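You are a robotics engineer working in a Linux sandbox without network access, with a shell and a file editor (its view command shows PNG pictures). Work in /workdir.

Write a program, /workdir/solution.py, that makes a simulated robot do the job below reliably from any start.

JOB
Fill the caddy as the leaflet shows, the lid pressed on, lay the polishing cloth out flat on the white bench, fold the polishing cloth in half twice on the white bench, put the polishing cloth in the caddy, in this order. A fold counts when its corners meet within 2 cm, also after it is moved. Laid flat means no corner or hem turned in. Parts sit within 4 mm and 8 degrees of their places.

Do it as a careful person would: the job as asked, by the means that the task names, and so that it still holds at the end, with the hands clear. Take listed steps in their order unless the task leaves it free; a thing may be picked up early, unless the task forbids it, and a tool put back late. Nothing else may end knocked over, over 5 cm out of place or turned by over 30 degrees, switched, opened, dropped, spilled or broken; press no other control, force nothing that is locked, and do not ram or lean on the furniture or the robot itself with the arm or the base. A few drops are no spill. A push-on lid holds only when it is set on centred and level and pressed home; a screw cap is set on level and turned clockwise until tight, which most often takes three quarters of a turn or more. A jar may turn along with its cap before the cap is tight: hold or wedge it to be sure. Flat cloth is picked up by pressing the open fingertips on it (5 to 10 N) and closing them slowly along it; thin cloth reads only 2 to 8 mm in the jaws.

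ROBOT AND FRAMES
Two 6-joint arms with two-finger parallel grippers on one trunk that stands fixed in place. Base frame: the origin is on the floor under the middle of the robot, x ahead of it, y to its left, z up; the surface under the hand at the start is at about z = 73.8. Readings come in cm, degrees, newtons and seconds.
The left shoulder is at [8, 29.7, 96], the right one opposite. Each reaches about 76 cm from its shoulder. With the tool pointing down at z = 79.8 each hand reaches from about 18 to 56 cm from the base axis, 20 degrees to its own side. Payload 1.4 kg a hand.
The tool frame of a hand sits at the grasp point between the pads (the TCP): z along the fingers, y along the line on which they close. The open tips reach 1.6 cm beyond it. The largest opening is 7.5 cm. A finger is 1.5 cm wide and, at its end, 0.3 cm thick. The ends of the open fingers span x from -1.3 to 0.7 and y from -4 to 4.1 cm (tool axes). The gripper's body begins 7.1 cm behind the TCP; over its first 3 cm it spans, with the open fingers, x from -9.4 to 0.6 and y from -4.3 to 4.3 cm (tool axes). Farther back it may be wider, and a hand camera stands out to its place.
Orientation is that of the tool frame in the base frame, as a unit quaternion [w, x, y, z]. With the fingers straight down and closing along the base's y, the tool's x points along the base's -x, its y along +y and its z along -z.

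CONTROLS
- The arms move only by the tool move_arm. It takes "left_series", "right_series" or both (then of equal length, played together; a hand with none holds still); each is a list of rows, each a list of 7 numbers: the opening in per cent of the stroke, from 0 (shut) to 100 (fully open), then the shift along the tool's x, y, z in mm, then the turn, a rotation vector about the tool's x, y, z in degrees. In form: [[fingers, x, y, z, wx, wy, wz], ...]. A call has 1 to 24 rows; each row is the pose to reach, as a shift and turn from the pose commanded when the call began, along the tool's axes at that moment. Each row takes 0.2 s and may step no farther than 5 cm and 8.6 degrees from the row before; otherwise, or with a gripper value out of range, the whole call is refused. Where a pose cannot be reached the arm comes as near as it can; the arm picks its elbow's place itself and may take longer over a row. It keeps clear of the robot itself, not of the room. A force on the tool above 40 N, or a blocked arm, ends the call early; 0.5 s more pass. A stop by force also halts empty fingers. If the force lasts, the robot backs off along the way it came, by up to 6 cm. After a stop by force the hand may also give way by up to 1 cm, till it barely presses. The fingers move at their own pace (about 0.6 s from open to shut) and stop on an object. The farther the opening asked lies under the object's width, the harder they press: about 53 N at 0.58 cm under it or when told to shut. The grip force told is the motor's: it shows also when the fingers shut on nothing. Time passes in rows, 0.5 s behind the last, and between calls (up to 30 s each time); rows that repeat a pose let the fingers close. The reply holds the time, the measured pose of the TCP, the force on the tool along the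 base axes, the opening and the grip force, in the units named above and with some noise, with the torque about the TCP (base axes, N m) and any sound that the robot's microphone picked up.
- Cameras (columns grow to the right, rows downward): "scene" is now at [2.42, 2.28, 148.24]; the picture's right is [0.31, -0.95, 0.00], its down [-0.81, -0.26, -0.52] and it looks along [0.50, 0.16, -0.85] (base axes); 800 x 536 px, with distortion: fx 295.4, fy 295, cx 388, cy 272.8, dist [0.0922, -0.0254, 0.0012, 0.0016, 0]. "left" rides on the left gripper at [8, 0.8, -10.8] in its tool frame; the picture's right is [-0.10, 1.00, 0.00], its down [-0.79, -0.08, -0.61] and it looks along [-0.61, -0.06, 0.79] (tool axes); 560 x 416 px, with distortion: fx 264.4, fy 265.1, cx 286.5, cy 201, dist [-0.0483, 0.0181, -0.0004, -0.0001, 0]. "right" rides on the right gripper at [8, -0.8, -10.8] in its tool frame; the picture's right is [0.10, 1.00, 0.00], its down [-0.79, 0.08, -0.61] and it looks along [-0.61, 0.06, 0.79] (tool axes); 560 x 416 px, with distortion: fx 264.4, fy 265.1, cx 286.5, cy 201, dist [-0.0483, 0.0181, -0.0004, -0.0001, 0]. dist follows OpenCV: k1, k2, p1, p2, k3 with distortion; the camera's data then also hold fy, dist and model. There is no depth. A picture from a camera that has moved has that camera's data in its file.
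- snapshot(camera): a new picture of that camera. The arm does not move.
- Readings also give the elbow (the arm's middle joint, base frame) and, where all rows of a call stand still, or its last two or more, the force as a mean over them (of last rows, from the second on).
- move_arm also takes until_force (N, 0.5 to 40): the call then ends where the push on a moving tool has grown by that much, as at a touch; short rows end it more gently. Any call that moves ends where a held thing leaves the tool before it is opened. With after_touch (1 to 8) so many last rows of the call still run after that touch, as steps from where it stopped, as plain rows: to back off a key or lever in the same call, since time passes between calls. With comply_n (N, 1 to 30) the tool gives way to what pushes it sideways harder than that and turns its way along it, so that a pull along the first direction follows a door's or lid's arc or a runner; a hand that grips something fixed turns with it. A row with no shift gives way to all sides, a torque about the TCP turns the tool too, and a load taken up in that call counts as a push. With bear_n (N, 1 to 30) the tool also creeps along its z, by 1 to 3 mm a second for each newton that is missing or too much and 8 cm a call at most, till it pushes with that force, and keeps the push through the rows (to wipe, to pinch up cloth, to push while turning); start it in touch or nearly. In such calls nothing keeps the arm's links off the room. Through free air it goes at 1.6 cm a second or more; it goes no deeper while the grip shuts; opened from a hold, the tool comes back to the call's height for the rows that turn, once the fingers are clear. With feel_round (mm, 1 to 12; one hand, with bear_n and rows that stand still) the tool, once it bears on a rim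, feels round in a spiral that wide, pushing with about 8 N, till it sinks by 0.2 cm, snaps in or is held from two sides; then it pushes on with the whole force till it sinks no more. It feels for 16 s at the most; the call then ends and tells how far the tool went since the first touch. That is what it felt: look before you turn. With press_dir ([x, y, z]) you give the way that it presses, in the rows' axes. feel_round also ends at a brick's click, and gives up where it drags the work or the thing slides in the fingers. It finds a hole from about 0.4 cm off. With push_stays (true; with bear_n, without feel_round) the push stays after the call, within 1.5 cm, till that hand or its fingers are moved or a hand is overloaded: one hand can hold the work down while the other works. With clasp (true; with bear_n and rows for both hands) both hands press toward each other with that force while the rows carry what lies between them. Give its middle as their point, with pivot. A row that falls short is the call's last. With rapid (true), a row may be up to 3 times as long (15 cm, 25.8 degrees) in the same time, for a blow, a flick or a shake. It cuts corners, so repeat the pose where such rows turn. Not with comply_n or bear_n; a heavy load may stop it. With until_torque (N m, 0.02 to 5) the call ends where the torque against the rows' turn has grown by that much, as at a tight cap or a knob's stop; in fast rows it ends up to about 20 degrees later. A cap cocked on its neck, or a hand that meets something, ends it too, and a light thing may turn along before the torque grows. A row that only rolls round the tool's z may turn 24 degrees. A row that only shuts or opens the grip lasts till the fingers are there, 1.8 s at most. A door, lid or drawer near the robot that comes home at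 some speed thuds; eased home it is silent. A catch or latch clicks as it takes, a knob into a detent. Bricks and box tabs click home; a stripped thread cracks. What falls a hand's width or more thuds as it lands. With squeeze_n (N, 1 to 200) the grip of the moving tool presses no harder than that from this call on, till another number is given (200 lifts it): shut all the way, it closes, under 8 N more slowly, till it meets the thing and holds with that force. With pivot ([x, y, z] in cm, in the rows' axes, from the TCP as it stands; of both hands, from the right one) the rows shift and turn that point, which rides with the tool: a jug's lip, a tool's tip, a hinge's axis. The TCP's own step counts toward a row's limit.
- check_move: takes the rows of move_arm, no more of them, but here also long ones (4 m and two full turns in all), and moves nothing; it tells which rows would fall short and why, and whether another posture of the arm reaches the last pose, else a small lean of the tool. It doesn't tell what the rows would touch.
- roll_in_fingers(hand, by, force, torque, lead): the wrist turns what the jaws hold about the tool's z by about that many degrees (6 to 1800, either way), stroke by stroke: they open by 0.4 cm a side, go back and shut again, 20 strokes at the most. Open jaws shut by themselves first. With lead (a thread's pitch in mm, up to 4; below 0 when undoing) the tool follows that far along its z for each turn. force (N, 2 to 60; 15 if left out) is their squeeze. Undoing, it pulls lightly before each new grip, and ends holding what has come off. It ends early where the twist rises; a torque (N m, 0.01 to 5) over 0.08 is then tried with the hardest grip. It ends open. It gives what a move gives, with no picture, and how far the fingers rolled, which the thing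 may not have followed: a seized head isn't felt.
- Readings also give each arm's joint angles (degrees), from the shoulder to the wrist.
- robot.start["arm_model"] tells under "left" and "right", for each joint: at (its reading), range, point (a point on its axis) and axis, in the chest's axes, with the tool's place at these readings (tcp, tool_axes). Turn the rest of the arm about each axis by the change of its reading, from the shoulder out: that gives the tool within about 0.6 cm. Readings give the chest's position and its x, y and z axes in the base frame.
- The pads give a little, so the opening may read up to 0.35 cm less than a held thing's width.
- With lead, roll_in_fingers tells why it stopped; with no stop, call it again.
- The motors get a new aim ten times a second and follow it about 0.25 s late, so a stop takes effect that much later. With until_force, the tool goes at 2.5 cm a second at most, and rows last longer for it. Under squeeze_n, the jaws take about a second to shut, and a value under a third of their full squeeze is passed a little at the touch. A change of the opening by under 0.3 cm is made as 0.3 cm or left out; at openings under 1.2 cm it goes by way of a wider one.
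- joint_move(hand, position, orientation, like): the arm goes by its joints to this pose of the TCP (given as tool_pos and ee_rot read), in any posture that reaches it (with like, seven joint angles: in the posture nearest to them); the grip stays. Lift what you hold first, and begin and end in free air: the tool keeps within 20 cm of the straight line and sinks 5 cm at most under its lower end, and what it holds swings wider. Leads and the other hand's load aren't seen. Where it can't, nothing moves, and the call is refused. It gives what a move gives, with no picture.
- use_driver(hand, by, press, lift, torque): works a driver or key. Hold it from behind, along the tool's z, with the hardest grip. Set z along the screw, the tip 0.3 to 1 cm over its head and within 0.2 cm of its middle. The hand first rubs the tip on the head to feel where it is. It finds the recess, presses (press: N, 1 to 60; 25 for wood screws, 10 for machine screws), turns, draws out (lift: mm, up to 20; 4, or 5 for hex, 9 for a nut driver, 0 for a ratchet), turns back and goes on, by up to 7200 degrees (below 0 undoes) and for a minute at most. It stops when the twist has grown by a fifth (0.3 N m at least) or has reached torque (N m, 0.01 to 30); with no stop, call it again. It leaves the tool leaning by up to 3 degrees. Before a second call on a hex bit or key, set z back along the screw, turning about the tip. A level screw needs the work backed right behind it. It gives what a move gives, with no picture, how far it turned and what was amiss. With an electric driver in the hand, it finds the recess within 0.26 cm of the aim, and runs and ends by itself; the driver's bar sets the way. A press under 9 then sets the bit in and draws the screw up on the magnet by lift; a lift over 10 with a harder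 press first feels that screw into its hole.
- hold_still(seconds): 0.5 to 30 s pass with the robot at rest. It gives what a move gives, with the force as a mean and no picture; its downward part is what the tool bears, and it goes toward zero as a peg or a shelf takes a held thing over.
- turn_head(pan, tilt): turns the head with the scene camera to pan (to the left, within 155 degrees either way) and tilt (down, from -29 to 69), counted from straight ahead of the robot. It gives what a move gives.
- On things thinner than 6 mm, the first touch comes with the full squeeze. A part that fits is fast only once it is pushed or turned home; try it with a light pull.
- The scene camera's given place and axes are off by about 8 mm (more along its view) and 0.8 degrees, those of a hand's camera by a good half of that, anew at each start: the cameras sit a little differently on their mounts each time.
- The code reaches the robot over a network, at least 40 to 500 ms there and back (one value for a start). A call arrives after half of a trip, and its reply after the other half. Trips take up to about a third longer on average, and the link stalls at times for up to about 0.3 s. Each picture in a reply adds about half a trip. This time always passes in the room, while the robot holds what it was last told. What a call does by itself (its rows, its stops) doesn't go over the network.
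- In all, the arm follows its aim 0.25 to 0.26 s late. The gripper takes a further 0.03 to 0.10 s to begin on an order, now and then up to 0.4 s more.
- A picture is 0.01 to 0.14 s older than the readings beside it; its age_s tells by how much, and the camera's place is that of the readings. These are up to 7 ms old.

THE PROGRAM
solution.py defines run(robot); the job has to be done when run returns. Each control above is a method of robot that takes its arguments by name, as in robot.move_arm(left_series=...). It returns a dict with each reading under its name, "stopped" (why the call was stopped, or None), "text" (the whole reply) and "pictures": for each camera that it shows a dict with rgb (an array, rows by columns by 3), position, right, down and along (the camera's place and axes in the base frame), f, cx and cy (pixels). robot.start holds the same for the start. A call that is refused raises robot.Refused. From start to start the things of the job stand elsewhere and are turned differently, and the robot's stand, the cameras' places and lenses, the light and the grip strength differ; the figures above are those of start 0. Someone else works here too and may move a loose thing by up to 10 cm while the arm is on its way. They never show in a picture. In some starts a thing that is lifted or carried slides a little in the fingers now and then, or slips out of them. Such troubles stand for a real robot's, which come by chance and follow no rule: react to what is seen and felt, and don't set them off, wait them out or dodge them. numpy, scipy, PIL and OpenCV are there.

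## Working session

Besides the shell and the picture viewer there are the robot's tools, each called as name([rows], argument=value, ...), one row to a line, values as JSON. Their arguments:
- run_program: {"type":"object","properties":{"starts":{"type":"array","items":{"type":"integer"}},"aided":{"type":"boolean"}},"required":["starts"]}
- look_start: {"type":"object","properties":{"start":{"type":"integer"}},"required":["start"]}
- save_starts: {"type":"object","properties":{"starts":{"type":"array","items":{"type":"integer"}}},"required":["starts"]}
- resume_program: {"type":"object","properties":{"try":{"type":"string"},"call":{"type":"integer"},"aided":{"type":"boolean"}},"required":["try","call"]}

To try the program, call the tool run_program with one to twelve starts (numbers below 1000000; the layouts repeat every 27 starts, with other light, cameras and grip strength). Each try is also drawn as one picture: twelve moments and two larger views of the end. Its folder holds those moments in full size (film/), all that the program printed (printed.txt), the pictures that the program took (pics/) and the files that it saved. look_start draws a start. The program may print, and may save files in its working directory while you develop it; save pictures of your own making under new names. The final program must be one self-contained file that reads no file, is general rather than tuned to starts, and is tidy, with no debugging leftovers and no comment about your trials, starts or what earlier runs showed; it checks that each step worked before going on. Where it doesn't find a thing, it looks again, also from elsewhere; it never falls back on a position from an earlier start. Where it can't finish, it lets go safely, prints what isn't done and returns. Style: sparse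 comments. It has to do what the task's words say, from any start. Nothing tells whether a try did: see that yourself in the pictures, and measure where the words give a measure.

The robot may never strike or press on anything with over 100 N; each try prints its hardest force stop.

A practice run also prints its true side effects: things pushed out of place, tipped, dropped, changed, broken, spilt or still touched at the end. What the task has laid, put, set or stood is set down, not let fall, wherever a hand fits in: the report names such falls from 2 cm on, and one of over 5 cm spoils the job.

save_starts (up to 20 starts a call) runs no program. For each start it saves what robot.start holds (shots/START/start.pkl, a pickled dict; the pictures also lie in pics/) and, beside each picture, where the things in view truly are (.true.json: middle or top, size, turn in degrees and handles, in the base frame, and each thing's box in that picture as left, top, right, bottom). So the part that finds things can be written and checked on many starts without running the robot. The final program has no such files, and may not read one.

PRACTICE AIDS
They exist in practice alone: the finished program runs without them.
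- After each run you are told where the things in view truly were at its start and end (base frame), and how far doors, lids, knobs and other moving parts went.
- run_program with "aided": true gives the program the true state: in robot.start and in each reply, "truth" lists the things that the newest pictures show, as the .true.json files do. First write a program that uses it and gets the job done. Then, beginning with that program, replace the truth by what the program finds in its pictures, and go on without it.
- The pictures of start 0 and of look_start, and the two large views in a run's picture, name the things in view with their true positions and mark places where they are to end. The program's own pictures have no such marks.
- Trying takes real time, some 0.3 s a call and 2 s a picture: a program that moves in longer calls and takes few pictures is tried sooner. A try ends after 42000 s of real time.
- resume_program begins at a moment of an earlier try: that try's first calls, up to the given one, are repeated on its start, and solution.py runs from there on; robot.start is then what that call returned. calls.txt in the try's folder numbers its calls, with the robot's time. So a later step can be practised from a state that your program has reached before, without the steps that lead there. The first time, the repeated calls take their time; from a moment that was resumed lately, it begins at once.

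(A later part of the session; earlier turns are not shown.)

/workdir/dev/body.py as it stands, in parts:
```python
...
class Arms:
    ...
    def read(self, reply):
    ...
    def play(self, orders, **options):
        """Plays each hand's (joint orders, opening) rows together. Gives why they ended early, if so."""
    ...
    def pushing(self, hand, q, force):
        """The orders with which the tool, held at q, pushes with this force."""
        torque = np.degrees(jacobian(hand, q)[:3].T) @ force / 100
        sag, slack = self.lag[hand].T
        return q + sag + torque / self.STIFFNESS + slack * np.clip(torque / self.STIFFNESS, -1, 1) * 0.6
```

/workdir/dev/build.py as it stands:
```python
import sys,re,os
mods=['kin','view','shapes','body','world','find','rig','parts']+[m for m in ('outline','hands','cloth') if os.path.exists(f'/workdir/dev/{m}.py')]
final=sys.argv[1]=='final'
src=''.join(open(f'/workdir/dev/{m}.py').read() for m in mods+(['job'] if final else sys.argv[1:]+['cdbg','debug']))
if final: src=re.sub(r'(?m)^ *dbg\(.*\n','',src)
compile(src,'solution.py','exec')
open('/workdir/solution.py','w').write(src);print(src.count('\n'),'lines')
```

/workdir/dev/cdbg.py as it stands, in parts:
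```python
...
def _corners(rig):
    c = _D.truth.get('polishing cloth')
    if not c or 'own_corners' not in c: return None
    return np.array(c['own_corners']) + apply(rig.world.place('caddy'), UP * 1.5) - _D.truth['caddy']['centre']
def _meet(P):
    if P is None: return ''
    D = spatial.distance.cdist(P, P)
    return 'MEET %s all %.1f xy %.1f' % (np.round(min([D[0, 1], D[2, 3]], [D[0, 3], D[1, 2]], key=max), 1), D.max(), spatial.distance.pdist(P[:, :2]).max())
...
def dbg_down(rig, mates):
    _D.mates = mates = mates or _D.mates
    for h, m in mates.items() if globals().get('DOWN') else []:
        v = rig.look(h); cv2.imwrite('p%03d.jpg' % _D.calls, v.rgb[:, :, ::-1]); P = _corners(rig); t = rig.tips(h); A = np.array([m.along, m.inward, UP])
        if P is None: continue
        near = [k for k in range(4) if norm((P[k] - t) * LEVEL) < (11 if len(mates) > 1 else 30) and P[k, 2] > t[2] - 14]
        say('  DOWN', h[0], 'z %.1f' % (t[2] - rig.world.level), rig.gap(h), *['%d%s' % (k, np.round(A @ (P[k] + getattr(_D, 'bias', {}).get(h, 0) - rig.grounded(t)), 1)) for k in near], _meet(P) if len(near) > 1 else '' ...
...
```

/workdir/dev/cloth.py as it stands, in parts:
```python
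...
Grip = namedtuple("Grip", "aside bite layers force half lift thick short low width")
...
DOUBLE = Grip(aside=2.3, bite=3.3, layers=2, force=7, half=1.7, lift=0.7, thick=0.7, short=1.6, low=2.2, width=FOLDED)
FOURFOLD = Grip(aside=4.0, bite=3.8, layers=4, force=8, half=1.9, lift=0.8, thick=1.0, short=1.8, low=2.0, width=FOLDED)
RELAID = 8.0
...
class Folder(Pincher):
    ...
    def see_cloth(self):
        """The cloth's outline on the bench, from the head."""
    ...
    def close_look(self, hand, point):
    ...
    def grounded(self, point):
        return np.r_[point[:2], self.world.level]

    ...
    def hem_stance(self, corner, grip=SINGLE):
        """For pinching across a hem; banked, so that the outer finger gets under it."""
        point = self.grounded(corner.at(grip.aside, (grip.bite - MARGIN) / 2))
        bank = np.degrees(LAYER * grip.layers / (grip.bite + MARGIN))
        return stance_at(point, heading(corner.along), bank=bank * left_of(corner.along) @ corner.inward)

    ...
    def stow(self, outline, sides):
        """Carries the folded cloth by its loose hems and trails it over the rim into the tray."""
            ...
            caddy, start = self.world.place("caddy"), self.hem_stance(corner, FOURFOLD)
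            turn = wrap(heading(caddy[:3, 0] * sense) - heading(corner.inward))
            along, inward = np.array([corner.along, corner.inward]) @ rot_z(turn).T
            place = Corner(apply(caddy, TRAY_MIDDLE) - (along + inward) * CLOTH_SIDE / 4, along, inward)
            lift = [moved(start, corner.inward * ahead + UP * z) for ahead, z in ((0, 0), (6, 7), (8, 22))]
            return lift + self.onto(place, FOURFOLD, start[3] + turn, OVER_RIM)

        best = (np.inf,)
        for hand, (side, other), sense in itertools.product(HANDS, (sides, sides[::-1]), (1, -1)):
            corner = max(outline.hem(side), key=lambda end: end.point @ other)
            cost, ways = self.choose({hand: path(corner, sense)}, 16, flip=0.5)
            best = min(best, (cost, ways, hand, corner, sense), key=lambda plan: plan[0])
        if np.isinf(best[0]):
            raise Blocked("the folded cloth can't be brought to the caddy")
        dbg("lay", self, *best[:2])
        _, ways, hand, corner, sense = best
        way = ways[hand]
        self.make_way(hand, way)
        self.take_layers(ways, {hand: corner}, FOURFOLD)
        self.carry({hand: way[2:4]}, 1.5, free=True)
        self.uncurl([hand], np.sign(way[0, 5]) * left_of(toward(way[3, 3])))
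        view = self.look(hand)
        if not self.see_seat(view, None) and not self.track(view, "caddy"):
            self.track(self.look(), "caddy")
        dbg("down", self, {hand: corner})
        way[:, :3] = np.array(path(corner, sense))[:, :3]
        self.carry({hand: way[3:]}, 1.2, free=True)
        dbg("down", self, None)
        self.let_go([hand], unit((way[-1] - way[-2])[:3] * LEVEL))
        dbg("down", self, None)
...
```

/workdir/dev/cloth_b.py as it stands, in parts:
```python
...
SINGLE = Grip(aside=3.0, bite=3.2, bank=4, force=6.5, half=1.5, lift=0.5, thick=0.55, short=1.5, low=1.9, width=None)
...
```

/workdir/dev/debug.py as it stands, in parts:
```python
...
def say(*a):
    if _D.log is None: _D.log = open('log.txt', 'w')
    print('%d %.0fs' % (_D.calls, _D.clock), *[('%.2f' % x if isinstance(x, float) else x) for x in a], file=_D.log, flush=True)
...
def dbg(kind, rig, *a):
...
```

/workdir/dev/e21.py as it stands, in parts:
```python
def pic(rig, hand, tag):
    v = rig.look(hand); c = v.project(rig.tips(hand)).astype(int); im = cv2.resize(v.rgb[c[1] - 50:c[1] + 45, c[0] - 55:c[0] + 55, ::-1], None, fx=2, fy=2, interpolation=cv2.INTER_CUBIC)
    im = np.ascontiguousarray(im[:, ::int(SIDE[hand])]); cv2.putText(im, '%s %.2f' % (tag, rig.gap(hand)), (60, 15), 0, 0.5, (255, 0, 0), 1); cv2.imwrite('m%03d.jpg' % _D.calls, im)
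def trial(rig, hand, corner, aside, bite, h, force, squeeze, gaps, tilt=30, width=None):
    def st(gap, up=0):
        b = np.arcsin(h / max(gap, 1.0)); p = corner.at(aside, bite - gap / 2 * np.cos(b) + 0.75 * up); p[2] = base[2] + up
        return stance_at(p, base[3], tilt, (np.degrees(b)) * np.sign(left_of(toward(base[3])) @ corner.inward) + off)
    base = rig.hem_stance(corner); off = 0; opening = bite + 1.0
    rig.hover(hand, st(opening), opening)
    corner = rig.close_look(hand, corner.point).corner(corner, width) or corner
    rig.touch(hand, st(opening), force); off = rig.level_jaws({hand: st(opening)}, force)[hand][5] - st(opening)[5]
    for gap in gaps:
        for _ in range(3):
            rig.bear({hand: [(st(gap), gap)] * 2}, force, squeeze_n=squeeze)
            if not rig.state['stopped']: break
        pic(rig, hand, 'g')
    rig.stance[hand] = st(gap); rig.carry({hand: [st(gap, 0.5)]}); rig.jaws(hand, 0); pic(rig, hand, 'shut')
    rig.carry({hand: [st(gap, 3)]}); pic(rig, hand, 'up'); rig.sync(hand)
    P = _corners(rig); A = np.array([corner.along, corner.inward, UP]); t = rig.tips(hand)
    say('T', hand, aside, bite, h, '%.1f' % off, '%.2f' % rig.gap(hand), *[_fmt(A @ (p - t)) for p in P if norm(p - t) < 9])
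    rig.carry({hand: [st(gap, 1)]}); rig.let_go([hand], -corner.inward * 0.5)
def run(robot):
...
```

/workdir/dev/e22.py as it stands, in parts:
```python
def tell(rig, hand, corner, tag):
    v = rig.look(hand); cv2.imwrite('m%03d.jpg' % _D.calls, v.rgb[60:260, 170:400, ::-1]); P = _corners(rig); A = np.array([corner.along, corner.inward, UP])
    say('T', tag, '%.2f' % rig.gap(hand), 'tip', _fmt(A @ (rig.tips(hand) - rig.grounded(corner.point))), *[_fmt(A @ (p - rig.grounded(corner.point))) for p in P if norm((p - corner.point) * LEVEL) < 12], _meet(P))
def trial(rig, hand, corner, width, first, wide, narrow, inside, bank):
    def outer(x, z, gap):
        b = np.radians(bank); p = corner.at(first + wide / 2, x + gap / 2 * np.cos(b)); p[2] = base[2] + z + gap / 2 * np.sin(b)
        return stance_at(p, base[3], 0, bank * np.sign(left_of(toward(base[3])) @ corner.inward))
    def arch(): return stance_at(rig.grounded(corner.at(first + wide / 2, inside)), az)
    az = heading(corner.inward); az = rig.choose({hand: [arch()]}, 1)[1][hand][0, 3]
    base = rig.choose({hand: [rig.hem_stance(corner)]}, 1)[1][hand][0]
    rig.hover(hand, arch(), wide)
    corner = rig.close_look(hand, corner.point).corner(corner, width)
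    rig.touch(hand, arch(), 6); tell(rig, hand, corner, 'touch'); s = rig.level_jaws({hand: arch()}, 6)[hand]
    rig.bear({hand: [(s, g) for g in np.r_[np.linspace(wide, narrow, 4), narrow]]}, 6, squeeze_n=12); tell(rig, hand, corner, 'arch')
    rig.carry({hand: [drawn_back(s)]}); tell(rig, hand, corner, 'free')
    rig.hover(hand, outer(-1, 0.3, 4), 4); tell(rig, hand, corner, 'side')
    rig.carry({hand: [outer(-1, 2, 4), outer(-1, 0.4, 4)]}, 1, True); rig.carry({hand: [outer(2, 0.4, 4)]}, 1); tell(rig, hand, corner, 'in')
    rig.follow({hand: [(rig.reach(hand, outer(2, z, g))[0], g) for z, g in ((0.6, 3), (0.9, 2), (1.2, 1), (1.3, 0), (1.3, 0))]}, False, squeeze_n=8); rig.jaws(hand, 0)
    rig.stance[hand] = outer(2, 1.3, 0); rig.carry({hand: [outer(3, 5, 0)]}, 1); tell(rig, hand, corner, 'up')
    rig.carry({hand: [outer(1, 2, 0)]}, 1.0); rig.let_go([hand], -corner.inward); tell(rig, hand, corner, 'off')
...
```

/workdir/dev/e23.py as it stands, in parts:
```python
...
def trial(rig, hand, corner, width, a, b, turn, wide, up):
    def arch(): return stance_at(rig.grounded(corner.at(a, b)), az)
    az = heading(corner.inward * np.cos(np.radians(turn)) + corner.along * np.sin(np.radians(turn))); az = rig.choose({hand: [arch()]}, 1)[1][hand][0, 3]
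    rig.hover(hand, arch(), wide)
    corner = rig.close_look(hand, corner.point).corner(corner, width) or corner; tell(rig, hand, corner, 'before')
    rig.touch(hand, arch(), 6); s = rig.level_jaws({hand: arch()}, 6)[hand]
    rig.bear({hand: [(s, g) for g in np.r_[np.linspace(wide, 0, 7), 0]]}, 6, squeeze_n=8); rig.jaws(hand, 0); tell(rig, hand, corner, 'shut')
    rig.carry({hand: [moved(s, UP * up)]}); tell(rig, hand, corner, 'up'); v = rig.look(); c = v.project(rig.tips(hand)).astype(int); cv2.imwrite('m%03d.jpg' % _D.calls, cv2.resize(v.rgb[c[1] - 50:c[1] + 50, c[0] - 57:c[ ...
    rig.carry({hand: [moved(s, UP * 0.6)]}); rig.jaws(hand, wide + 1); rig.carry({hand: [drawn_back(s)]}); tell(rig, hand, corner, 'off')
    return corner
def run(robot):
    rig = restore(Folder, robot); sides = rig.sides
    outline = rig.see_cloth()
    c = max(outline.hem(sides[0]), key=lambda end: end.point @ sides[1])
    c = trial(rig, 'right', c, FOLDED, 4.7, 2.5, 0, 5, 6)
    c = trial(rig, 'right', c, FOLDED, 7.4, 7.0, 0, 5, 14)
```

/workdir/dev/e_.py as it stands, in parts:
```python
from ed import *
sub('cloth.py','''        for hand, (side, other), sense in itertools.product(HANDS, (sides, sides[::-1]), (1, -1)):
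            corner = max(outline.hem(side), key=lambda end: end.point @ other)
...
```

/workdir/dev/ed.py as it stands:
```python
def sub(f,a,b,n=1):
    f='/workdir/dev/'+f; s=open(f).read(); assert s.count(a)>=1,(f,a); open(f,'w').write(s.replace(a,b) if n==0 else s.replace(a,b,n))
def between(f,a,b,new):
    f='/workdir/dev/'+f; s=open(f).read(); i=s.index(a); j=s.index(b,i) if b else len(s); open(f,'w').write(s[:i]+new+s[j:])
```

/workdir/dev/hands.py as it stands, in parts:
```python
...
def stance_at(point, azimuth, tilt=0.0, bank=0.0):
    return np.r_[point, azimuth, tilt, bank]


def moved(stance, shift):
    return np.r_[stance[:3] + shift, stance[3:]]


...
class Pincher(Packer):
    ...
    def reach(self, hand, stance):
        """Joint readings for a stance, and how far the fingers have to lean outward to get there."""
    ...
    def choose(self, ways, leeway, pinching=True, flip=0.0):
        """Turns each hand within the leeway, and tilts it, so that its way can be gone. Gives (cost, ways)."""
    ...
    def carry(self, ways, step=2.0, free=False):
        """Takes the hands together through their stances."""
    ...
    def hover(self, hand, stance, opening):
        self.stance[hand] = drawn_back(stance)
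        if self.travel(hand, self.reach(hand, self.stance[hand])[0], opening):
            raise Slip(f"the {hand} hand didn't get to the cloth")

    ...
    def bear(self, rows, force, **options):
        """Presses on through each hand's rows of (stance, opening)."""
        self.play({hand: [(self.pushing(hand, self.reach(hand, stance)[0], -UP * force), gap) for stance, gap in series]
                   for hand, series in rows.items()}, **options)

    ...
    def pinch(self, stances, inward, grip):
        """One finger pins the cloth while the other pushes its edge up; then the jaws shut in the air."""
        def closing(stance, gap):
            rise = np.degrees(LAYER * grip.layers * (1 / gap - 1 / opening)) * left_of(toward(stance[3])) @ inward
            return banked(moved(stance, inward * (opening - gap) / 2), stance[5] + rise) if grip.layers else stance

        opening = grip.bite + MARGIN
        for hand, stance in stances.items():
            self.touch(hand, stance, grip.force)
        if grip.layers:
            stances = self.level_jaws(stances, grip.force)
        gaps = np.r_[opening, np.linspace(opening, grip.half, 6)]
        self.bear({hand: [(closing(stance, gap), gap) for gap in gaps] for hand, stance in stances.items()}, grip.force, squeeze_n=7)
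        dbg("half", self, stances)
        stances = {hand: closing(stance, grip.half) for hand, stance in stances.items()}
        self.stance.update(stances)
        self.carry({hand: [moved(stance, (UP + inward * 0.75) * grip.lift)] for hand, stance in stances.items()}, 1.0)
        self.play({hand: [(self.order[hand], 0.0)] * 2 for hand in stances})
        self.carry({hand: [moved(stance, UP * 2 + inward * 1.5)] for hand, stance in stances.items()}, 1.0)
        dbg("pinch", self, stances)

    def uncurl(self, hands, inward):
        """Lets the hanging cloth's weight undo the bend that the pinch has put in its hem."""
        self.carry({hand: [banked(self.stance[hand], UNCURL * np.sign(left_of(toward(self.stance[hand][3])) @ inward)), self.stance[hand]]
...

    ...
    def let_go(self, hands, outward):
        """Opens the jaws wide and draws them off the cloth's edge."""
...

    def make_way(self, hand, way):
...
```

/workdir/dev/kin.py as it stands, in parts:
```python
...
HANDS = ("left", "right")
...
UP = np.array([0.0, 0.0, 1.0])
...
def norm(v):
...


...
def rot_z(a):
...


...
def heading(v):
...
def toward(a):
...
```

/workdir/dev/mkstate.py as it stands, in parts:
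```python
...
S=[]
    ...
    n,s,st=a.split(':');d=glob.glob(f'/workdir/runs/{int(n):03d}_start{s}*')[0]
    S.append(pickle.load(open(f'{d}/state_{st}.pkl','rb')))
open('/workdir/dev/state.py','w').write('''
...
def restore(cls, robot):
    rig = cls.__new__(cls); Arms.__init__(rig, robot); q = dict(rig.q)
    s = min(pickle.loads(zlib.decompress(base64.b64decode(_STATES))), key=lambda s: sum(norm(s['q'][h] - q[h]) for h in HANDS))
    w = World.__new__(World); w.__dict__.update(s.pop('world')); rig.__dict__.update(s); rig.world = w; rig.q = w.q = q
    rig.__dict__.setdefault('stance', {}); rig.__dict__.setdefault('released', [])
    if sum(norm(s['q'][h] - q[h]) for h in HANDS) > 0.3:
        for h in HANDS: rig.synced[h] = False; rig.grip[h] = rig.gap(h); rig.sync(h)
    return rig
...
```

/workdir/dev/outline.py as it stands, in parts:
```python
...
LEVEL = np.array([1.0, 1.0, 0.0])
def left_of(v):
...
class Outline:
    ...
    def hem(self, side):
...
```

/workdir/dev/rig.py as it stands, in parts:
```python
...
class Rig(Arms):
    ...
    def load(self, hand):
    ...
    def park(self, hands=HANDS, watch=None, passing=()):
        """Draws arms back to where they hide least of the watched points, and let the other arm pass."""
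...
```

View /workdir/v/a.png

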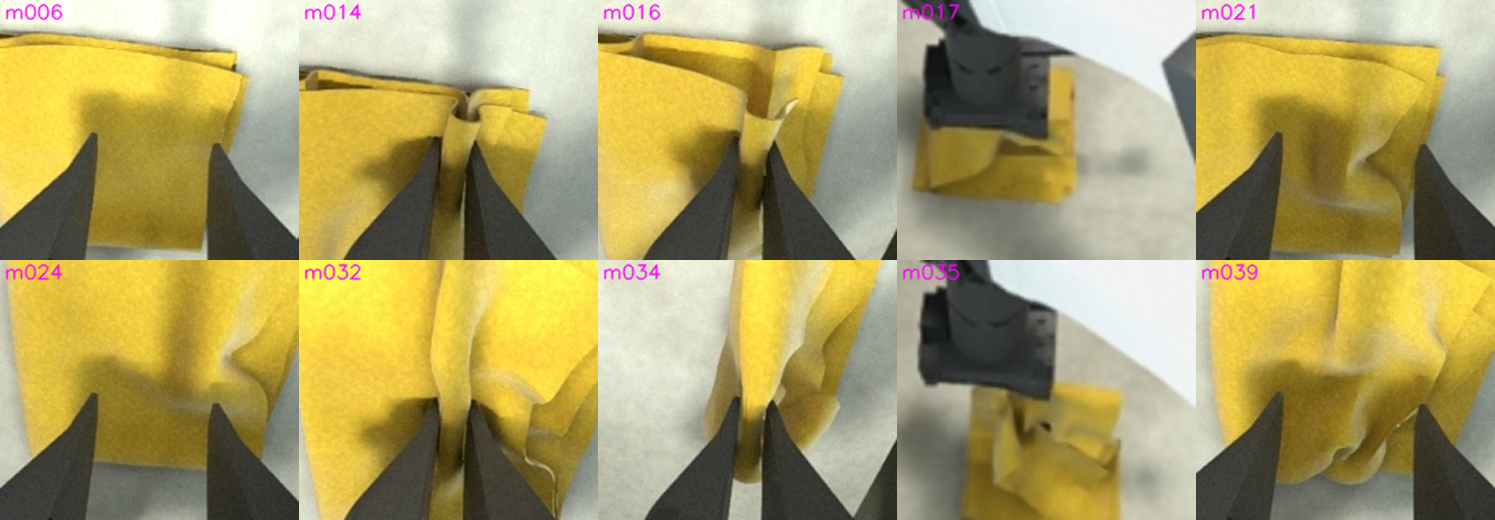

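```bash
cd /workdir/dev; sed -i 's/6, squeeze_n=8)/8, squeeze_n=30)/; s/7.4, 7.0, 0, 5, 14)/5, 3.0, 90, 4.5, 6)/' e23.py; python build.py state e23
```

```text
2844 lines
```

resume_program(try="072_start62", call=351, aided=true)

```text
start 62: the program ran to its end; ended at 747 s after 39 calls; force stops 0; side effects: none; picture: runs/085_start62/film.png
truly, at the start (base frame, cm): caddy middle [43.3, -35.8, 74.8], turned 95.0 degrees; beeswax tin middle [40.4, -9.2, 75.5], turned -154.0 degrees; round wax brush middle [62.6, -11.0, 78.8], turned -18.0 degrees; small oil flask middle [43.5, -20.6, 77.4], turned 171.0 degrees; cork block middle [62.1, 7.3, 75.7], turned 7.0 degrees; tin lid middle [54.2, 1.4, 73.8], turned 74.0 degrees; polishing cloth middle [45.7, 29.8, 75.3], its own corners [[49.3, 26.7, 73.4], [53.8, 34.4, 76.4], [46.0, 34.9, 74.5], [32.7, 26.7, 73.4]], 24% lying open; white bench top [60.1, -1.3, 73.3], turned -88.0 degrees; caddy top [47.2, -35.4, 73.9], turned 95.0 degrees; brush stand middle [53.6, -14.5, 74.5], turned -88.0 degrees
truly, at the end (base frame, cm): caddy middle [43.3, -35.8, 74.8], turned 95.0 degrees; beeswax tin middle [33.1, -43.9, 76.1], turned 151.0 degrees; round wax brush middle [32.6, -38.7, 79.4], turned -82.0 degrees; small oil flask middle [32.3, -34.3, 78.0], turned -144.0 degrees; tin lid middle [33.1, -43.9, 78.0], turned 10.0 degrees; polishing cloth middle [39.4, 4.6, 73.8], its own corners [[32.7, -3.4, 73.5], [33.1, -1.6, 74.2], [33.0, -2.6, 73.4], [32.1, -1.7, 73.7]], 27% lying open; white bench top [60.1, -1.3, 73.3], turned -88.0 degrees; caddy top [47.2, -35.4, 73.9], turned 95.0 degrees; brush stand middle [53.6, -14.5, 74.5], turned -88.0 degrees; leaflet middle [77.6,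 -17.3, 86.6], turned -88.0 degrees
G26 real 163s
```

```bash
cd /workdir/dev; ./ll 190 5 1.3 | tail -10
```

```text
3 701s CLOTH 2 area 0.26 flaw 0.60 [ 0.8  0.3  0.2 -0.1] 0.90 0.10 open 0.26 [0.9 1.9 0.1 0.6] MEET [1.3 1.4] all 1.9 xy 1.7
6 707s T before 5.04 tip [5.2 2.6 5.6] [1.4 -0.2 0.9] [0.9 0.4 1.9] [1.0 -0.1 0.1] [0.1 1.0 0.6] MEET [1.3 1.4] all 1.9 xy 1.7
14 718s T shut 1.10 tip [4.6 2.3 0.6] [2.6 -0.1 0.5] [2.5 0.6 0.6] [1.7 -0.2 0.1] [0.8 1.0 0.4] MEET [0.7 1.5] all 2.1 xy 2.1
16 720s T up 1.08 tip [4.6 2.3 5.6] [1.6 -0.5 0.8] [2.9 0.9 3.9] [0.7 -0.0 0.1] [-0.1 1.0 0.5] MEET [3.6 1.3] all 4.5 xy 3.0
21 724s T off 6.02 tip [4.5 2.3 5.2] [0.4 -0.6 0.3] [0.8 1.1 1.0] [0.7 -0.1 0.1] [-0.1 0.9 0.3] MEET [1.6 1.5] all 1.9 xy 1.7
24 728s T before 4.54 tip [4.4 3.3 5.5] [-0.2 0.0 0.3] [0.3 1.7 1.0] [0.1 0.5 0.1] [-0.6 1.6 0.3] MEET [1.6 1.5] all 1.9 xy 1.7
32 740s T shut 0.22 tip [4.9 2.6 0.6] [-0.0 -0.4 0.5] [0.8 1.5 2.1] [0.1 0.4 0.1] [-0.6 1.3 0.4] MEET [1.8 2.4] all 2.6 xy 2.1
34 742s T up 0.22 tip [5.0 2.8 5.5] [-0.4 -0.4 0.2] [0.3 3.1 4.5] [-0.1 0.2 0.1] [-0.8 1.2 0.3] MEET [1.7 5.3] all 5.6 xy 3.6
39 747s T off 5.44 tip [5.1 2.9 5.1] [-0.8 -1.7 0.2] [-0.2 0.0 0.9] [-0.4 -0.9 0.1] [-1.2 0.1 0.4] MEET [1.8 1.3] all 2.0 xy 1.8
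```

View /workdir/v/a.png

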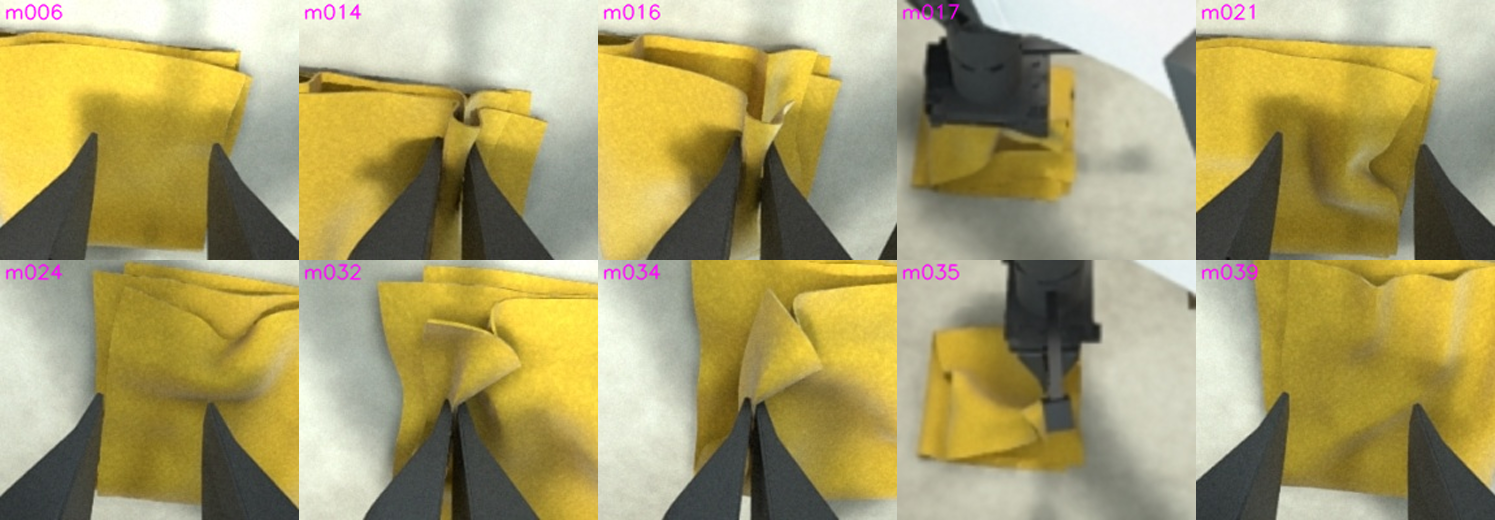

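```bash
cd /workdir/dev; python - <<'EOF'
s=open('e22.py').read()
s=s[:s.index('def trial')].replace('if norm((p - corner.point) * LEVEL) < 12','').replace('60:260, 170:400','0:260, 130:440')+'''def iron(rig, hand, corner, spots, inside, force):
    az = rig.choose({hand: [stance_at(corner.at(7, 0), heading(corner.inward))]}, 1)[1][hand][0, 3]
    def at(a): return stance_at(rig.grounded(corner.at(a, inside)), az)
    rig.make_way(hand, [at(a) for a in spots]); rig.hover(hand, at(spots[0]), 2.1)
    corner = rig.close_look(hand, corner.point).corner(corner) or corner
    for a in spots:
        rig.carry({hand: [moved(at(a), UP * 2.5)]}, free=True); rig.carry({hand: [at(a)]}, 1); rig.bear({hand: [(at(a), 2.1)] * 2}, force); rig.carry({hand: [moved(at(a), UP * 2.5)]})
        tell(rig, hand, REF[0], a)
REF = []
def run(robot):
    rig = restore(Folder, robot); sides = rig.sides
    outline = rig.see_cloth()
    REF.append(min(outline.hem(sides[0]), key=lambda end: end.point[1]))
    for hand, c in zip(HANDS, sorted(outline.hem(-sides[0]), key=lambda e: -e.point[1])):
        iron(rig, hand, c, (2, 7, 12), 0.7, 12)
    rig.see_cloth()
'''
open('e24.py','w').write(s)
EOF
python mkstate.py 72:62:s114 70:62:s237 70:57:s293 80:62:s46; python build.py state e24
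```

```text
2844 lines
```

resume_program(try="080_start62", call=283, aided=true)

```text
start 62: the program ran to its end; ended at 584 s after 42 calls; force stops 0; side effects: none; picture: runs/086_start62/film.png
truly, at the start (base frame, cm): caddy middle [43.3, -35.8, 74.8], turned 95.0 degrees; beeswax tin middle [40.4, -9.2, 75.5], turned -154.0 degrees; round wax brush middle [62.6, -11.0, 78.8], turned -18.0 degrees; small oil flask middle [43.5, -20.6, 77.4], turned 171.0 degrees; cork block middle [62.1, 7.3, 75.7], turned 7.0 degrees; tin lid middle [54.2, 1.4, 73.8], turned 74.0 degrees; polishing cloth middle [45.7, 29.8, 75.3], its own corners [[49.3, 26.7, 73.4], [53.8, 34.4, 76.4], [46.0, 34.9, 74.5], [32.7, 26.7, 73.4]], 24% lying open; white bench top [60.1, -1.3, 73.3], turned -88.0 degrees; caddy top [47.2, -35.4, 73.9], turned 95.0 degrees; brush stand middle [53.6, -14.5, 74.5], turned -88.0 degrees
truly, at the end (base frame, cm): caddy middle [43.3, -35.8, 74.8], turned 95.0 degrees; beeswax tin middle [33.1, -43.9, 76.1], turned 151.0 degrees; round wax brush middle [32.6, -38.7, 79.4], turned -82.0 degrees; small oil flask middle [32.3, -34.3, 78.0], turned -144.0 degrees; cork block middle [31.7, -28.9, 76.3], turned -84.0 degrees; tin lid middle [33.1, -43.9, 78.0], turned 10.0 degrees; polishing cloth middle [40.0, 6.7, 73.6], its own corners [[33.5, 21.9, 73.4], [33.3, 19.6, 73.6], [33.3, -8.1, 73.8], [32.9, -6.9, 73.4]], 51% lying open; white bench top [60.1, -1.3, 73.3], turned -88.0 degrees; caddy top [47.2, -35.4, 73.9], turned 95.0 degrees
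G51 G51 real 83s
```

```bash
cd /workdir/dev; ./ll 190 6 0.9 | tail -10
```

```text
3 526s CLOTH 2 area 0.51 flaw 11.78 open 0.51  MEET [1.5 1.3] all 30.1 xy 30.1
11 540s T 2 2.06 tip [3.0 29.5 2.4] [0.8 30.2 0.2] [0.7 27.7 0.3] [0.3 0.1 0.5] [-0.1 1.3 0.1] MEET [2.5 1.3] all 30.1 xy 30.1
16 546s T 7 2.06 tip [8.2 29.1 2.3] [0.8 30.2 0.2] [0.7 27.7 0.3] [0.3 0.1 0.5] [-0.1 1.3 0.1] MEET [2.5 1.3] all 30.1 xy 30.1
21 551s T 12 2.06 tip [13.1 29.1 2.3] [0.8 30.2 0.2] [0.7 27.7 0.3] [0.3 0.1 0.5] [-0.1 1.3 0.1] MEET [2.5 1.3] all 30.1 xy 30.1
30 568s T 2 2.10 tip [12.3 30.2 2.2] [0.8 30.2 0.2] [0.7 27.7 0.3] [0.3 0.1 0.5] [-0.1 1.3 0.1] MEET [2.5 1.3] all 30.1 xy 30.1
35 573s T 7 2.10 tip [7.3 30.2 1.8] [0.8 30.2 0.2] [0.7 27.7 0.3] [0.3 0.1 0.5] [-0.1 1.3 0.1] MEET [2.5 1.3] all 30.1 xy 30.1
40 579s T 12 2.10 tip [2.2 29.7 1.6] [0.7 30.1 0.1] [0.5 27.8 0.3] [0.3 0.1 0.5] [-0.1 1.3 0.1] MEET [2.3 1.3] all 30.0 xy 30.0
42 584s CLOTH 2 area 0.51 flaw 11.79 open 0.51  MEET [2.3 1.3] all 30.0 xy 30.0
```

View /workdir/v/a.png

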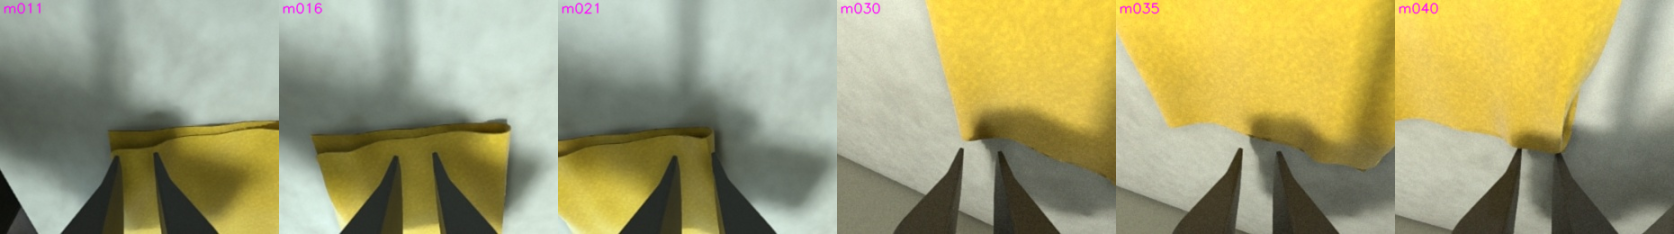

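```bash
cd /workdir/dev; python - <<'EOF'
from ed import *
sub('mkstate.py',"    S.append(pickle.load(open(f'{d}/state_{st}.pkl','rb')))","    S.append(pickle.load(open(f'{d}/state_{st}.pkl','rb')));S[-1]['clock']=[float(l.split()[1][:-1]) for l in open(d+'/log.txt') if l.strip().endswith('STAGE '+st)][0]")
sub('mkstate.py',"key=lambda s: sum(","key=lambda s: abs(s['clock'] - robot.start['clock']) + sum(")
EOF
python mkstate.py 72:62:s114 70:62:s237 70:57:s293 80:62:s46; python build.py state e24
```

```text
2844 lines
```

resume_program(try="080_start62", call=283, aided=true)

```text
start 62: the program ran to its end; ended at 580 s after 41 calls; force stops 0; side effects: none; picture: runs/087_start62/film.png
truly, at the start (base frame, cm): caddy middle [43.3, -35.8, 74.8], turned 95.0 degrees; beeswax tin middle [40.4, -9.2, 75.5], turned -154.0 degrees; round wax brush middle [62.6, -11.0, 78.8], turned -18.0 degrees; small oil flask middle [43.5, -20.6, 77.4], turned 171.0 degrees; cork block middle [62.1, 7.3, 75.7], turned 7.0 degrees; tin lid middle [54.2, 1.4, 73.8], turned 74.0 degrees; polishing cloth middle [45.7, 29.8, 75.3], its own corners [[49.3, 26.7, 73.4], [53.8, 34.4, 76.4], [46.0, 34.9, 74.5], [32.7, 26.7, 73.4]], 24% lying open; white bench top [60.1, -1.3, 73.3], turned -88.0 degrees; caddy top [47.2, -35.4, 73.9], turned 95.0 degrees; brush stand middle [53.6, -14.5, 74.5], turned -88.0 degrees
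truly, at the end (base frame, cm): caddy middle [43.3, -35.8, 74.8], turned 95.0 degrees; beeswax tin middle [33.1, -43.9, 76.1], turned 151.0 degrees; round wax brush middle [32.6, -38.7, 79.4], turned -82.0 degrees; small oil flask middle [32.3, -34.3, 78.0], turned -144.0 degrees; cork block middle [31.7, -28.9, 76.3], turned -84.0 degrees; tin lid middle [33.1, -43.9, 78.0], turned 10.0 degrees; polishing cloth middle [40.1, 6.7, 73.6], its own corners [[33.6, 22.0, 73.4], [34.0, 20.6, 73.9], [33.3, -8.1, 73.8], [32.9, -7.0, 73.4]], 52% lying open; white bench top [60.1, -1.3, 73.3], turned -88.0 degrees; caddy top [47.2, -35.4, 73.9], turned 95.0 degrees
F51 F51 real 93s
```

```bash
cd /workdir/dev; ./ll 190 6 0.9 | tail -10
```

```text
3 526s CLOTH 1 area 0.51 flaw 0.55 [ 0.4  0.2 -0.4  0.5] 0.80 0.40 open 0.51 [0.2 0.5 0.5 0.1] MEET [1.5 1.3] all 30.1 xy 30.1
11 540s T 2 2.06 tip [28.3 12.9 2.2] [30.2 -0.1 0.1] [28.8 0.3 0.6] [0.1 0.3 0.5] [1.3 -0.1 0.1] MEET [1.5 1.3] all 30.1 xy 30.1
16 545s T 7 2.06 tip [23.5 13.1 2.1] [30.2 -0.1 0.1] [28.8 0.3 0.6] [0.1 0.3 0.5] [1.3 -0.1 0.1] MEET [1.5 1.3] all 30.1 xy 30.1
21 550s T 12 2.06 tip [18.3 13.5 2.4] [30.2 -0.1 0.1] [28.8 0.3 0.6] [0.1 0.3 0.5] [1.3 -0.1 0.1] MEET [1.5 1.3] all 30.1 xy 30.1
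29 564s T 2 2.10 tip [2.1 13.8 1.8] [30.2 -0.1 0.1] [28.8 0.3 0.6] [0.1 0.3 0.5] [1.3 -0.1 0.1] MEET [1.5 1.3] all 30.1 xy 30.1
34 570s T 7 2.10 tip [6.9 13.7 1.4] [30.2 -0.1 0.1] [28.8 0.3 0.6] [0.1 0.3 0.5] [1.3 -0.1 0.1] MEET [1.5 1.3] all 30.1 xy 30.1
39 575s T 12 2.10 tip [12.2 13.8 1.2] [30.2 -0.1 0.1] [28.8 0.3 0.6] [0.1 0.3 0.5] [1.2 -0.1 0.1] MEET [1.5 1.2] all 30.1 xy 30.1
41 580s CLOTH 1 area 0.51 flaw 0.59 [-0.  -0.  -0.   0.6] 0.90 0.40 open 0.52 [0.1 0.6 0.5 0.1] MEET [1.5 1.2] all 30.1 xy 30.1
```

View /workdir/v/a.png

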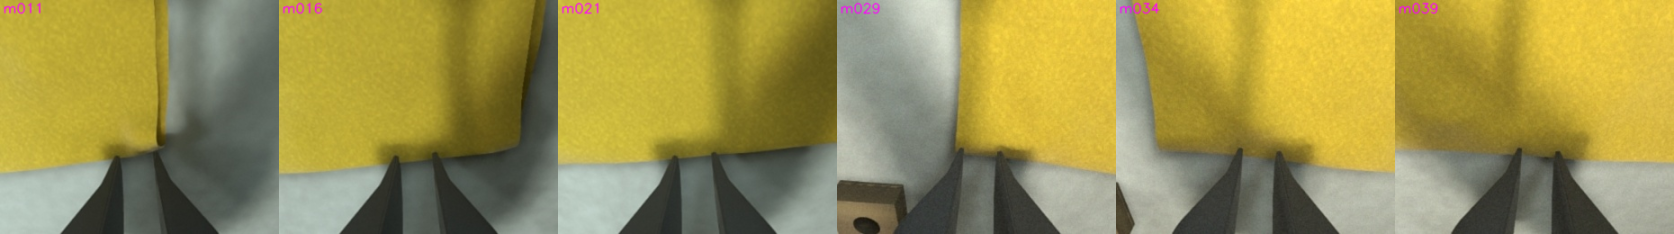

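```bash
cd /workdir/dev; python - <<'EOF'
from ed import *
between('e21.py','def run(robot)','','''def run(robot):
    rig = restore(Folder, robot)
    ends = dict(zip(HANDS, sorted(rig.see_cloth().hem(-rig.site[:3, 0]), key=lambda e: -e.point[1])))
    for hand, turned, aside, bite, h, force, squeeze, tilt in TRIALS:
        c = ends[hand].turned() if turned else ends[hand]
        rig.make_way(hand, [rig.hem_stance(c, SINGLE._replace(aside=aside))])
        trial(rig, hand, c, aside, bite, h, force, squeeze, np.linspace(bite, 1.0, 5), tilt)
TRIALS = [('right', 1, 3, 3.4, 0.2, 8, 10, 0), ('left', 0, 3, 3.4, 0.2, 8, 10, 35), ('right', 0, 3, 3.4, 0.2, 8, 10, 35), ('left', 1, 3, 3.4, 0.2, 8, 10, 0)]
''')
sub('e21.py',"rig.let_go([hand], -corner.inward * 0.5)","rig.let_go([hand], -corner.inward * 0.5); pic(rig, hand, 'off'); say(_meet(_corners(rig)))")
EOF
python build.py state e21
```

```text
2854 lines
```

resume_program(try="080_start62", call=283, aided=true)

```text
start 62: the program ran to its end; ended at 663 s after 119 calls; force stops 0; side effects: none; picture: runs/088_start62/film.png
truly, at the start (base frame, cm): caddy middle [43.3, -35.8, 74.8], turned 95.0 degrees; beeswax tin middle [40.4, -9.2, 75.5], turned -154.0 degrees; round wax brush middle [62.6, -11.0, 78.8], turned -18.0 degrees; small oil flask middle [43.5, -20.6, 77.4], turned 171.0 degrees; cork block middle [62.1, 7.3, 75.7], turned 7.0 degrees; tin lid middle [54.2, 1.4, 73.8], turned 74.0 degrees; polishing cloth middle [45.7, 29.8, 75.3], its own corners [[49.3, 26.7, 73.4], [53.8, 34.4, 76.4], [46.0, 34.9, 74.5], [32.7, 26.7, 73.4]], 24% lying open; white bench top [60.1, -1.3, 73.3], turned -88.0 degrees; caddy top [47.2, -35.4, 73.9], turned 95.0 degrees; brush stand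 middle [53.6, -14.5, 74.5], turned -88.0 degrees
truly, at the end (base frame, cm): caddy middle [43.3, -35.8, 74.8], turned 95.0 degrees; beeswax tin middle [33.1, -43.9, 76.1], turned 151.0 degrees; round wax brush middle [32.6, -38.7, 79.4], turned -82.0 degrees; small oil flask middle [32.3, -34.3, 78.0], turned -144.0 degrees; cork block middle [31.7, -28.9, 76.3], turned -84.0 degrees; tin lid middle [33.1, -43.9, 78.0], turned 10.0 degrees; polishing cloth middle [40.5, 7.1, 73.7], its own corners [[35.7, 22.4, 73.7], [33.7, 21.1, 73.9], [34.3, -7.7, 73.9], [33.6, -6.1, 73.4]], 49% lying open; white bench top [60.1, -1.3, 73.3], turned -88.0 degrees; caddy top [47.2, -35.4, 73.9], turned 95.0 degrees; brush stand middle [53.6, -14.5, 74.5], turned -88.0 degrees
F51 real 303s
```

```bash
cd /workdir/dev; ./ll 190 8 1.0 | grep -v '!'
```

```text
3 526s CLOTH 1 area 0.51 flaw 0.55 [ 0.4  0.2 -0.4  0.5] 0.80 0.40 open 0.51 [0.2 0.5 0.5 0.1] MEET [1.5 1.3] all 30.1 xy 30.1
29 554s T right 3 3.40 0.20 -0.2 0.26 [-2.2 -1.0 -0.2] [-3.2 -3.2 -2.4]
33 559s MEET [1.6 1.3] all 28.7 xy 28.7
59 593s T left 3 3.40 0.20 -1.0 0.36 [-2.8 -1.5 -0.1] [-1.5 -1.0 1.4]
63 598s MEET [1.  1.3] all 28.7 xy 28.7
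87 626s T right 3 3.40 0.20 1.8 1.24 [-3.9 -1.6 1.0] [-2.4 -1.6 0.5]
91 631s MEET [1.2 1.8] all 29.4 xy 29.4
115 658s T left 3 3.40 0.20 0.7 0.36 [-1.0 -1.5 1.3] [-3.3 -2.0 2.0]
119 663s MEET [2.4 1.8] all 30.1 xy 30.1
```

View /workdir/v/a.png

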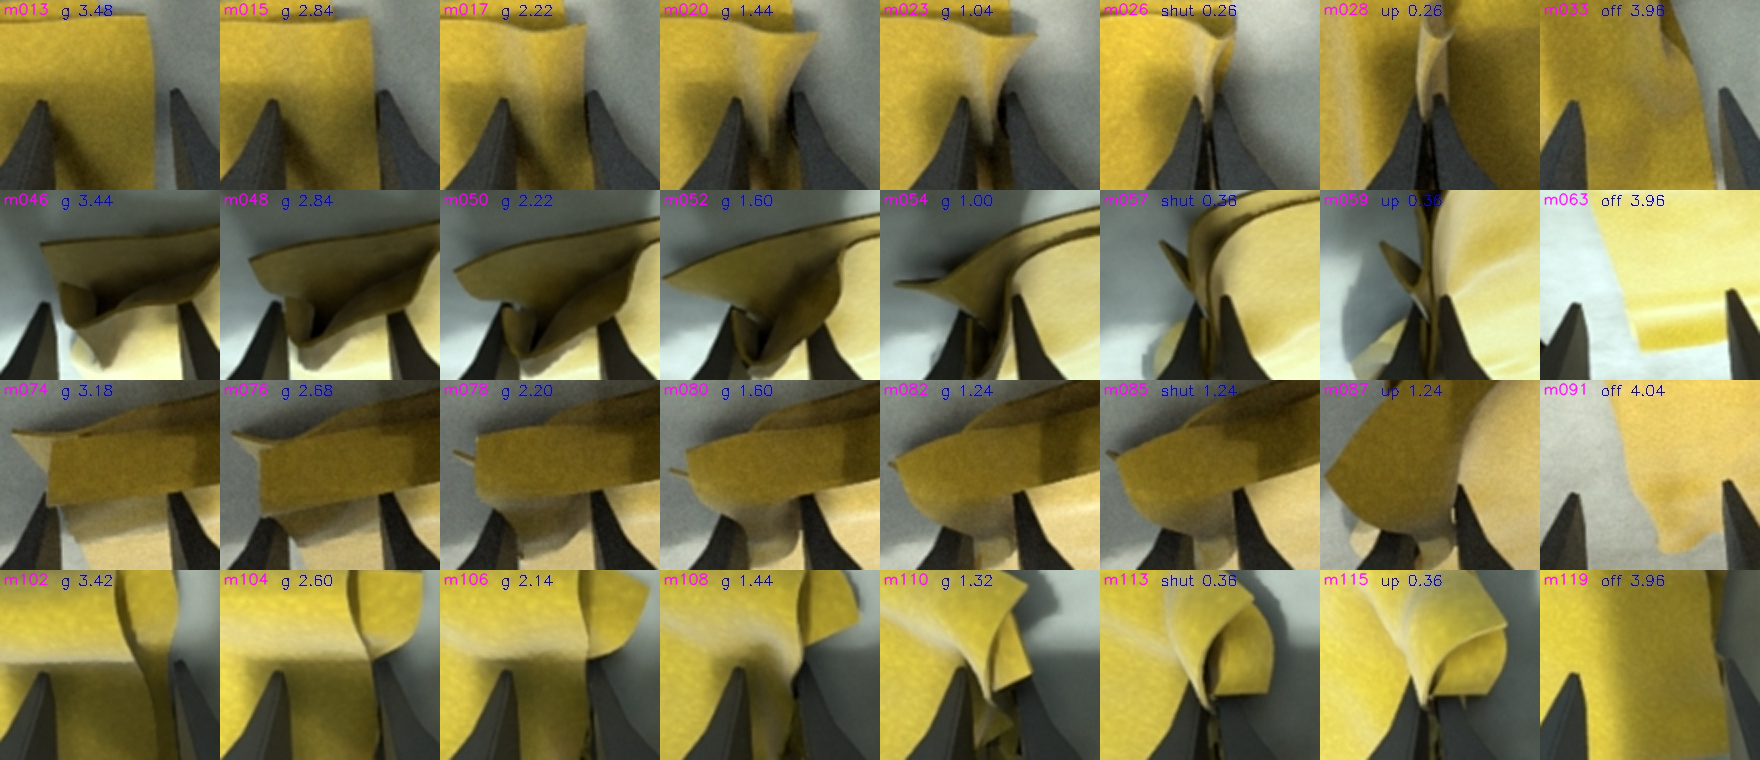

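```bash
cd /workdir/dev; python - <<'EOF'
from ed import *
sub('cloth.py','''        for hand, (side, other), sense in itertools.product(HANDS, (sides, sides[::-1]), (1, -1)):
            corner = max(outline.hem(side), key=lambda end: end.point @ other)
''','''        corner = outline.hem(-sides[1])[0]
        for hand, sense in itertools.product(HANDS, (1, -1)):
''')
sub('cloth.py','FOURFOLD = Grip(aside=4.0, bite=3.8, layers=4, force=8, half=1.9, lift=0.8, thick=1.0,','FOURFOLD = Grip(aside=7.4, bite=3.3, layers=4, force=8, half=1.6, lift=0.8, thick=1.6,')
sub('cloth.py','''        self.uncurl([hand], np.sign(way[0, 5]) * left_of(toward(way[3, 3])))
''','')
between('hands.py','        gaps = np.r_[opening','        dbg("half"','''        for gap in np.linspace(opening, grip.half, 5)[1:]:
            for _ in range(3):
                if not self.bear({hand: [(closing(stance, gap), gap)] * 2 for hand, stance in stances.items()}, grip.force, squeeze_n=8):
                    break
''')
sub('hands.py','''        self.play({hand: [(self.pushing(hand, self.reach(hand, stance)[0], -UP * force), gap) for stance, gap in series]
                   for''','''        return self.play({hand: [(self.pushing(hand, self.reach(hand, stance)[0], -UP * force), gap) for stance, gap in series]
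                          for''')
between('e24.py','    REF.append(','','''    c = outline.hem(-sides[1])[0]; REF.append(c)
    iron(rig, 'right', c, (7.4, 2.5, 12.3), 0.9, 12)
    rig.stow(rig.see_cloth(), sides); rig.park(); dbg("end", rig)
DOWN = 1
''')
sub('cdbg.py',"A = np.array([m.along, m.inward, UP])\n        if P is None","A = np.array([m.along, m.inward, UP])\n        if len(mates) == 1: A = rot_z(rig.stance[h][3]).T\n        if P is None")
EOF
python build.py state e24
```

```text
2846 lines
```

resume_program(try="072_start62", call=351, aided=true)

```text
start 62: the program ran to its end; ended at 783 s after 54 calls; force stops 0; side effects: none; picture: runs/089_start62/film.png
truly, at the start (base frame, cm): caddy middle [43.3, -35.8, 74.8], turned 95.0 degrees; beeswax tin middle [40.4, -9.2, 75.5], turned -154.0 degrees; round wax brush middle [62.6, -11.0, 78.8], turned -18.0 degrees; small oil flask middle [43.5, -20.6, 77.4], turned 171.0 degrees; cork block middle [62.1, 7.3, 75.7], turned 7.0 degrees; tin lid middle [54.2, 1.4, 73.8], turned 74.0 degrees; polishing cloth middle [45.7, 29.8, 75.3], its own corners [[49.3, 26.7, 73.4], [53.8, 34.4, 76.4], [46.0, 34.9, 74.5], [32.7, 26.7, 73.4]], 24% lying open; white bench top [60.1, -1.3, 73.3], turned -88.0 degrees; caddy top [47.2, -35.4, 73.9], turned 95.0 degrees; brush stand middle [53.6, -14.5, 74.5], turned -88.0 degrees
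truly, at the end (base frame, cm): caddy middle [43.3, -36.0, 74.8], turned 95.0 degrees; beeswax tin middle [33.1, -44.0, 76.1], turned 150.0 degrees; round wax brush middle [32.6, -38.8, 79.4], turned -83.0 degrees; small oil flask middle [32.3, -34.4, 78.0], turned -144.0 degrees; cork block middle [31.8, -29.0, 76.3], turned -84.0 degrees; tin lid middle [33.1, -44.0, 78.0], turned 10.0 degrees; polishing cloth middle [46.4, -35.0, 74.5], its own corners [[37.8, -30.5, 74.5], [38.6, -30.3, 75.0], [38.9, -27.9, 74.0], [40.1, -27.4, 74.8]], 28% lying open; white bench top [60.1, -1.3, 73.3], turned -88.0 degrees; caddy top [47.3, -35.7, 73.9], turned 95.0 degrees
G26 G26 MEET [1.  1.5] all 3.9 xy 3.9 real 208s
```

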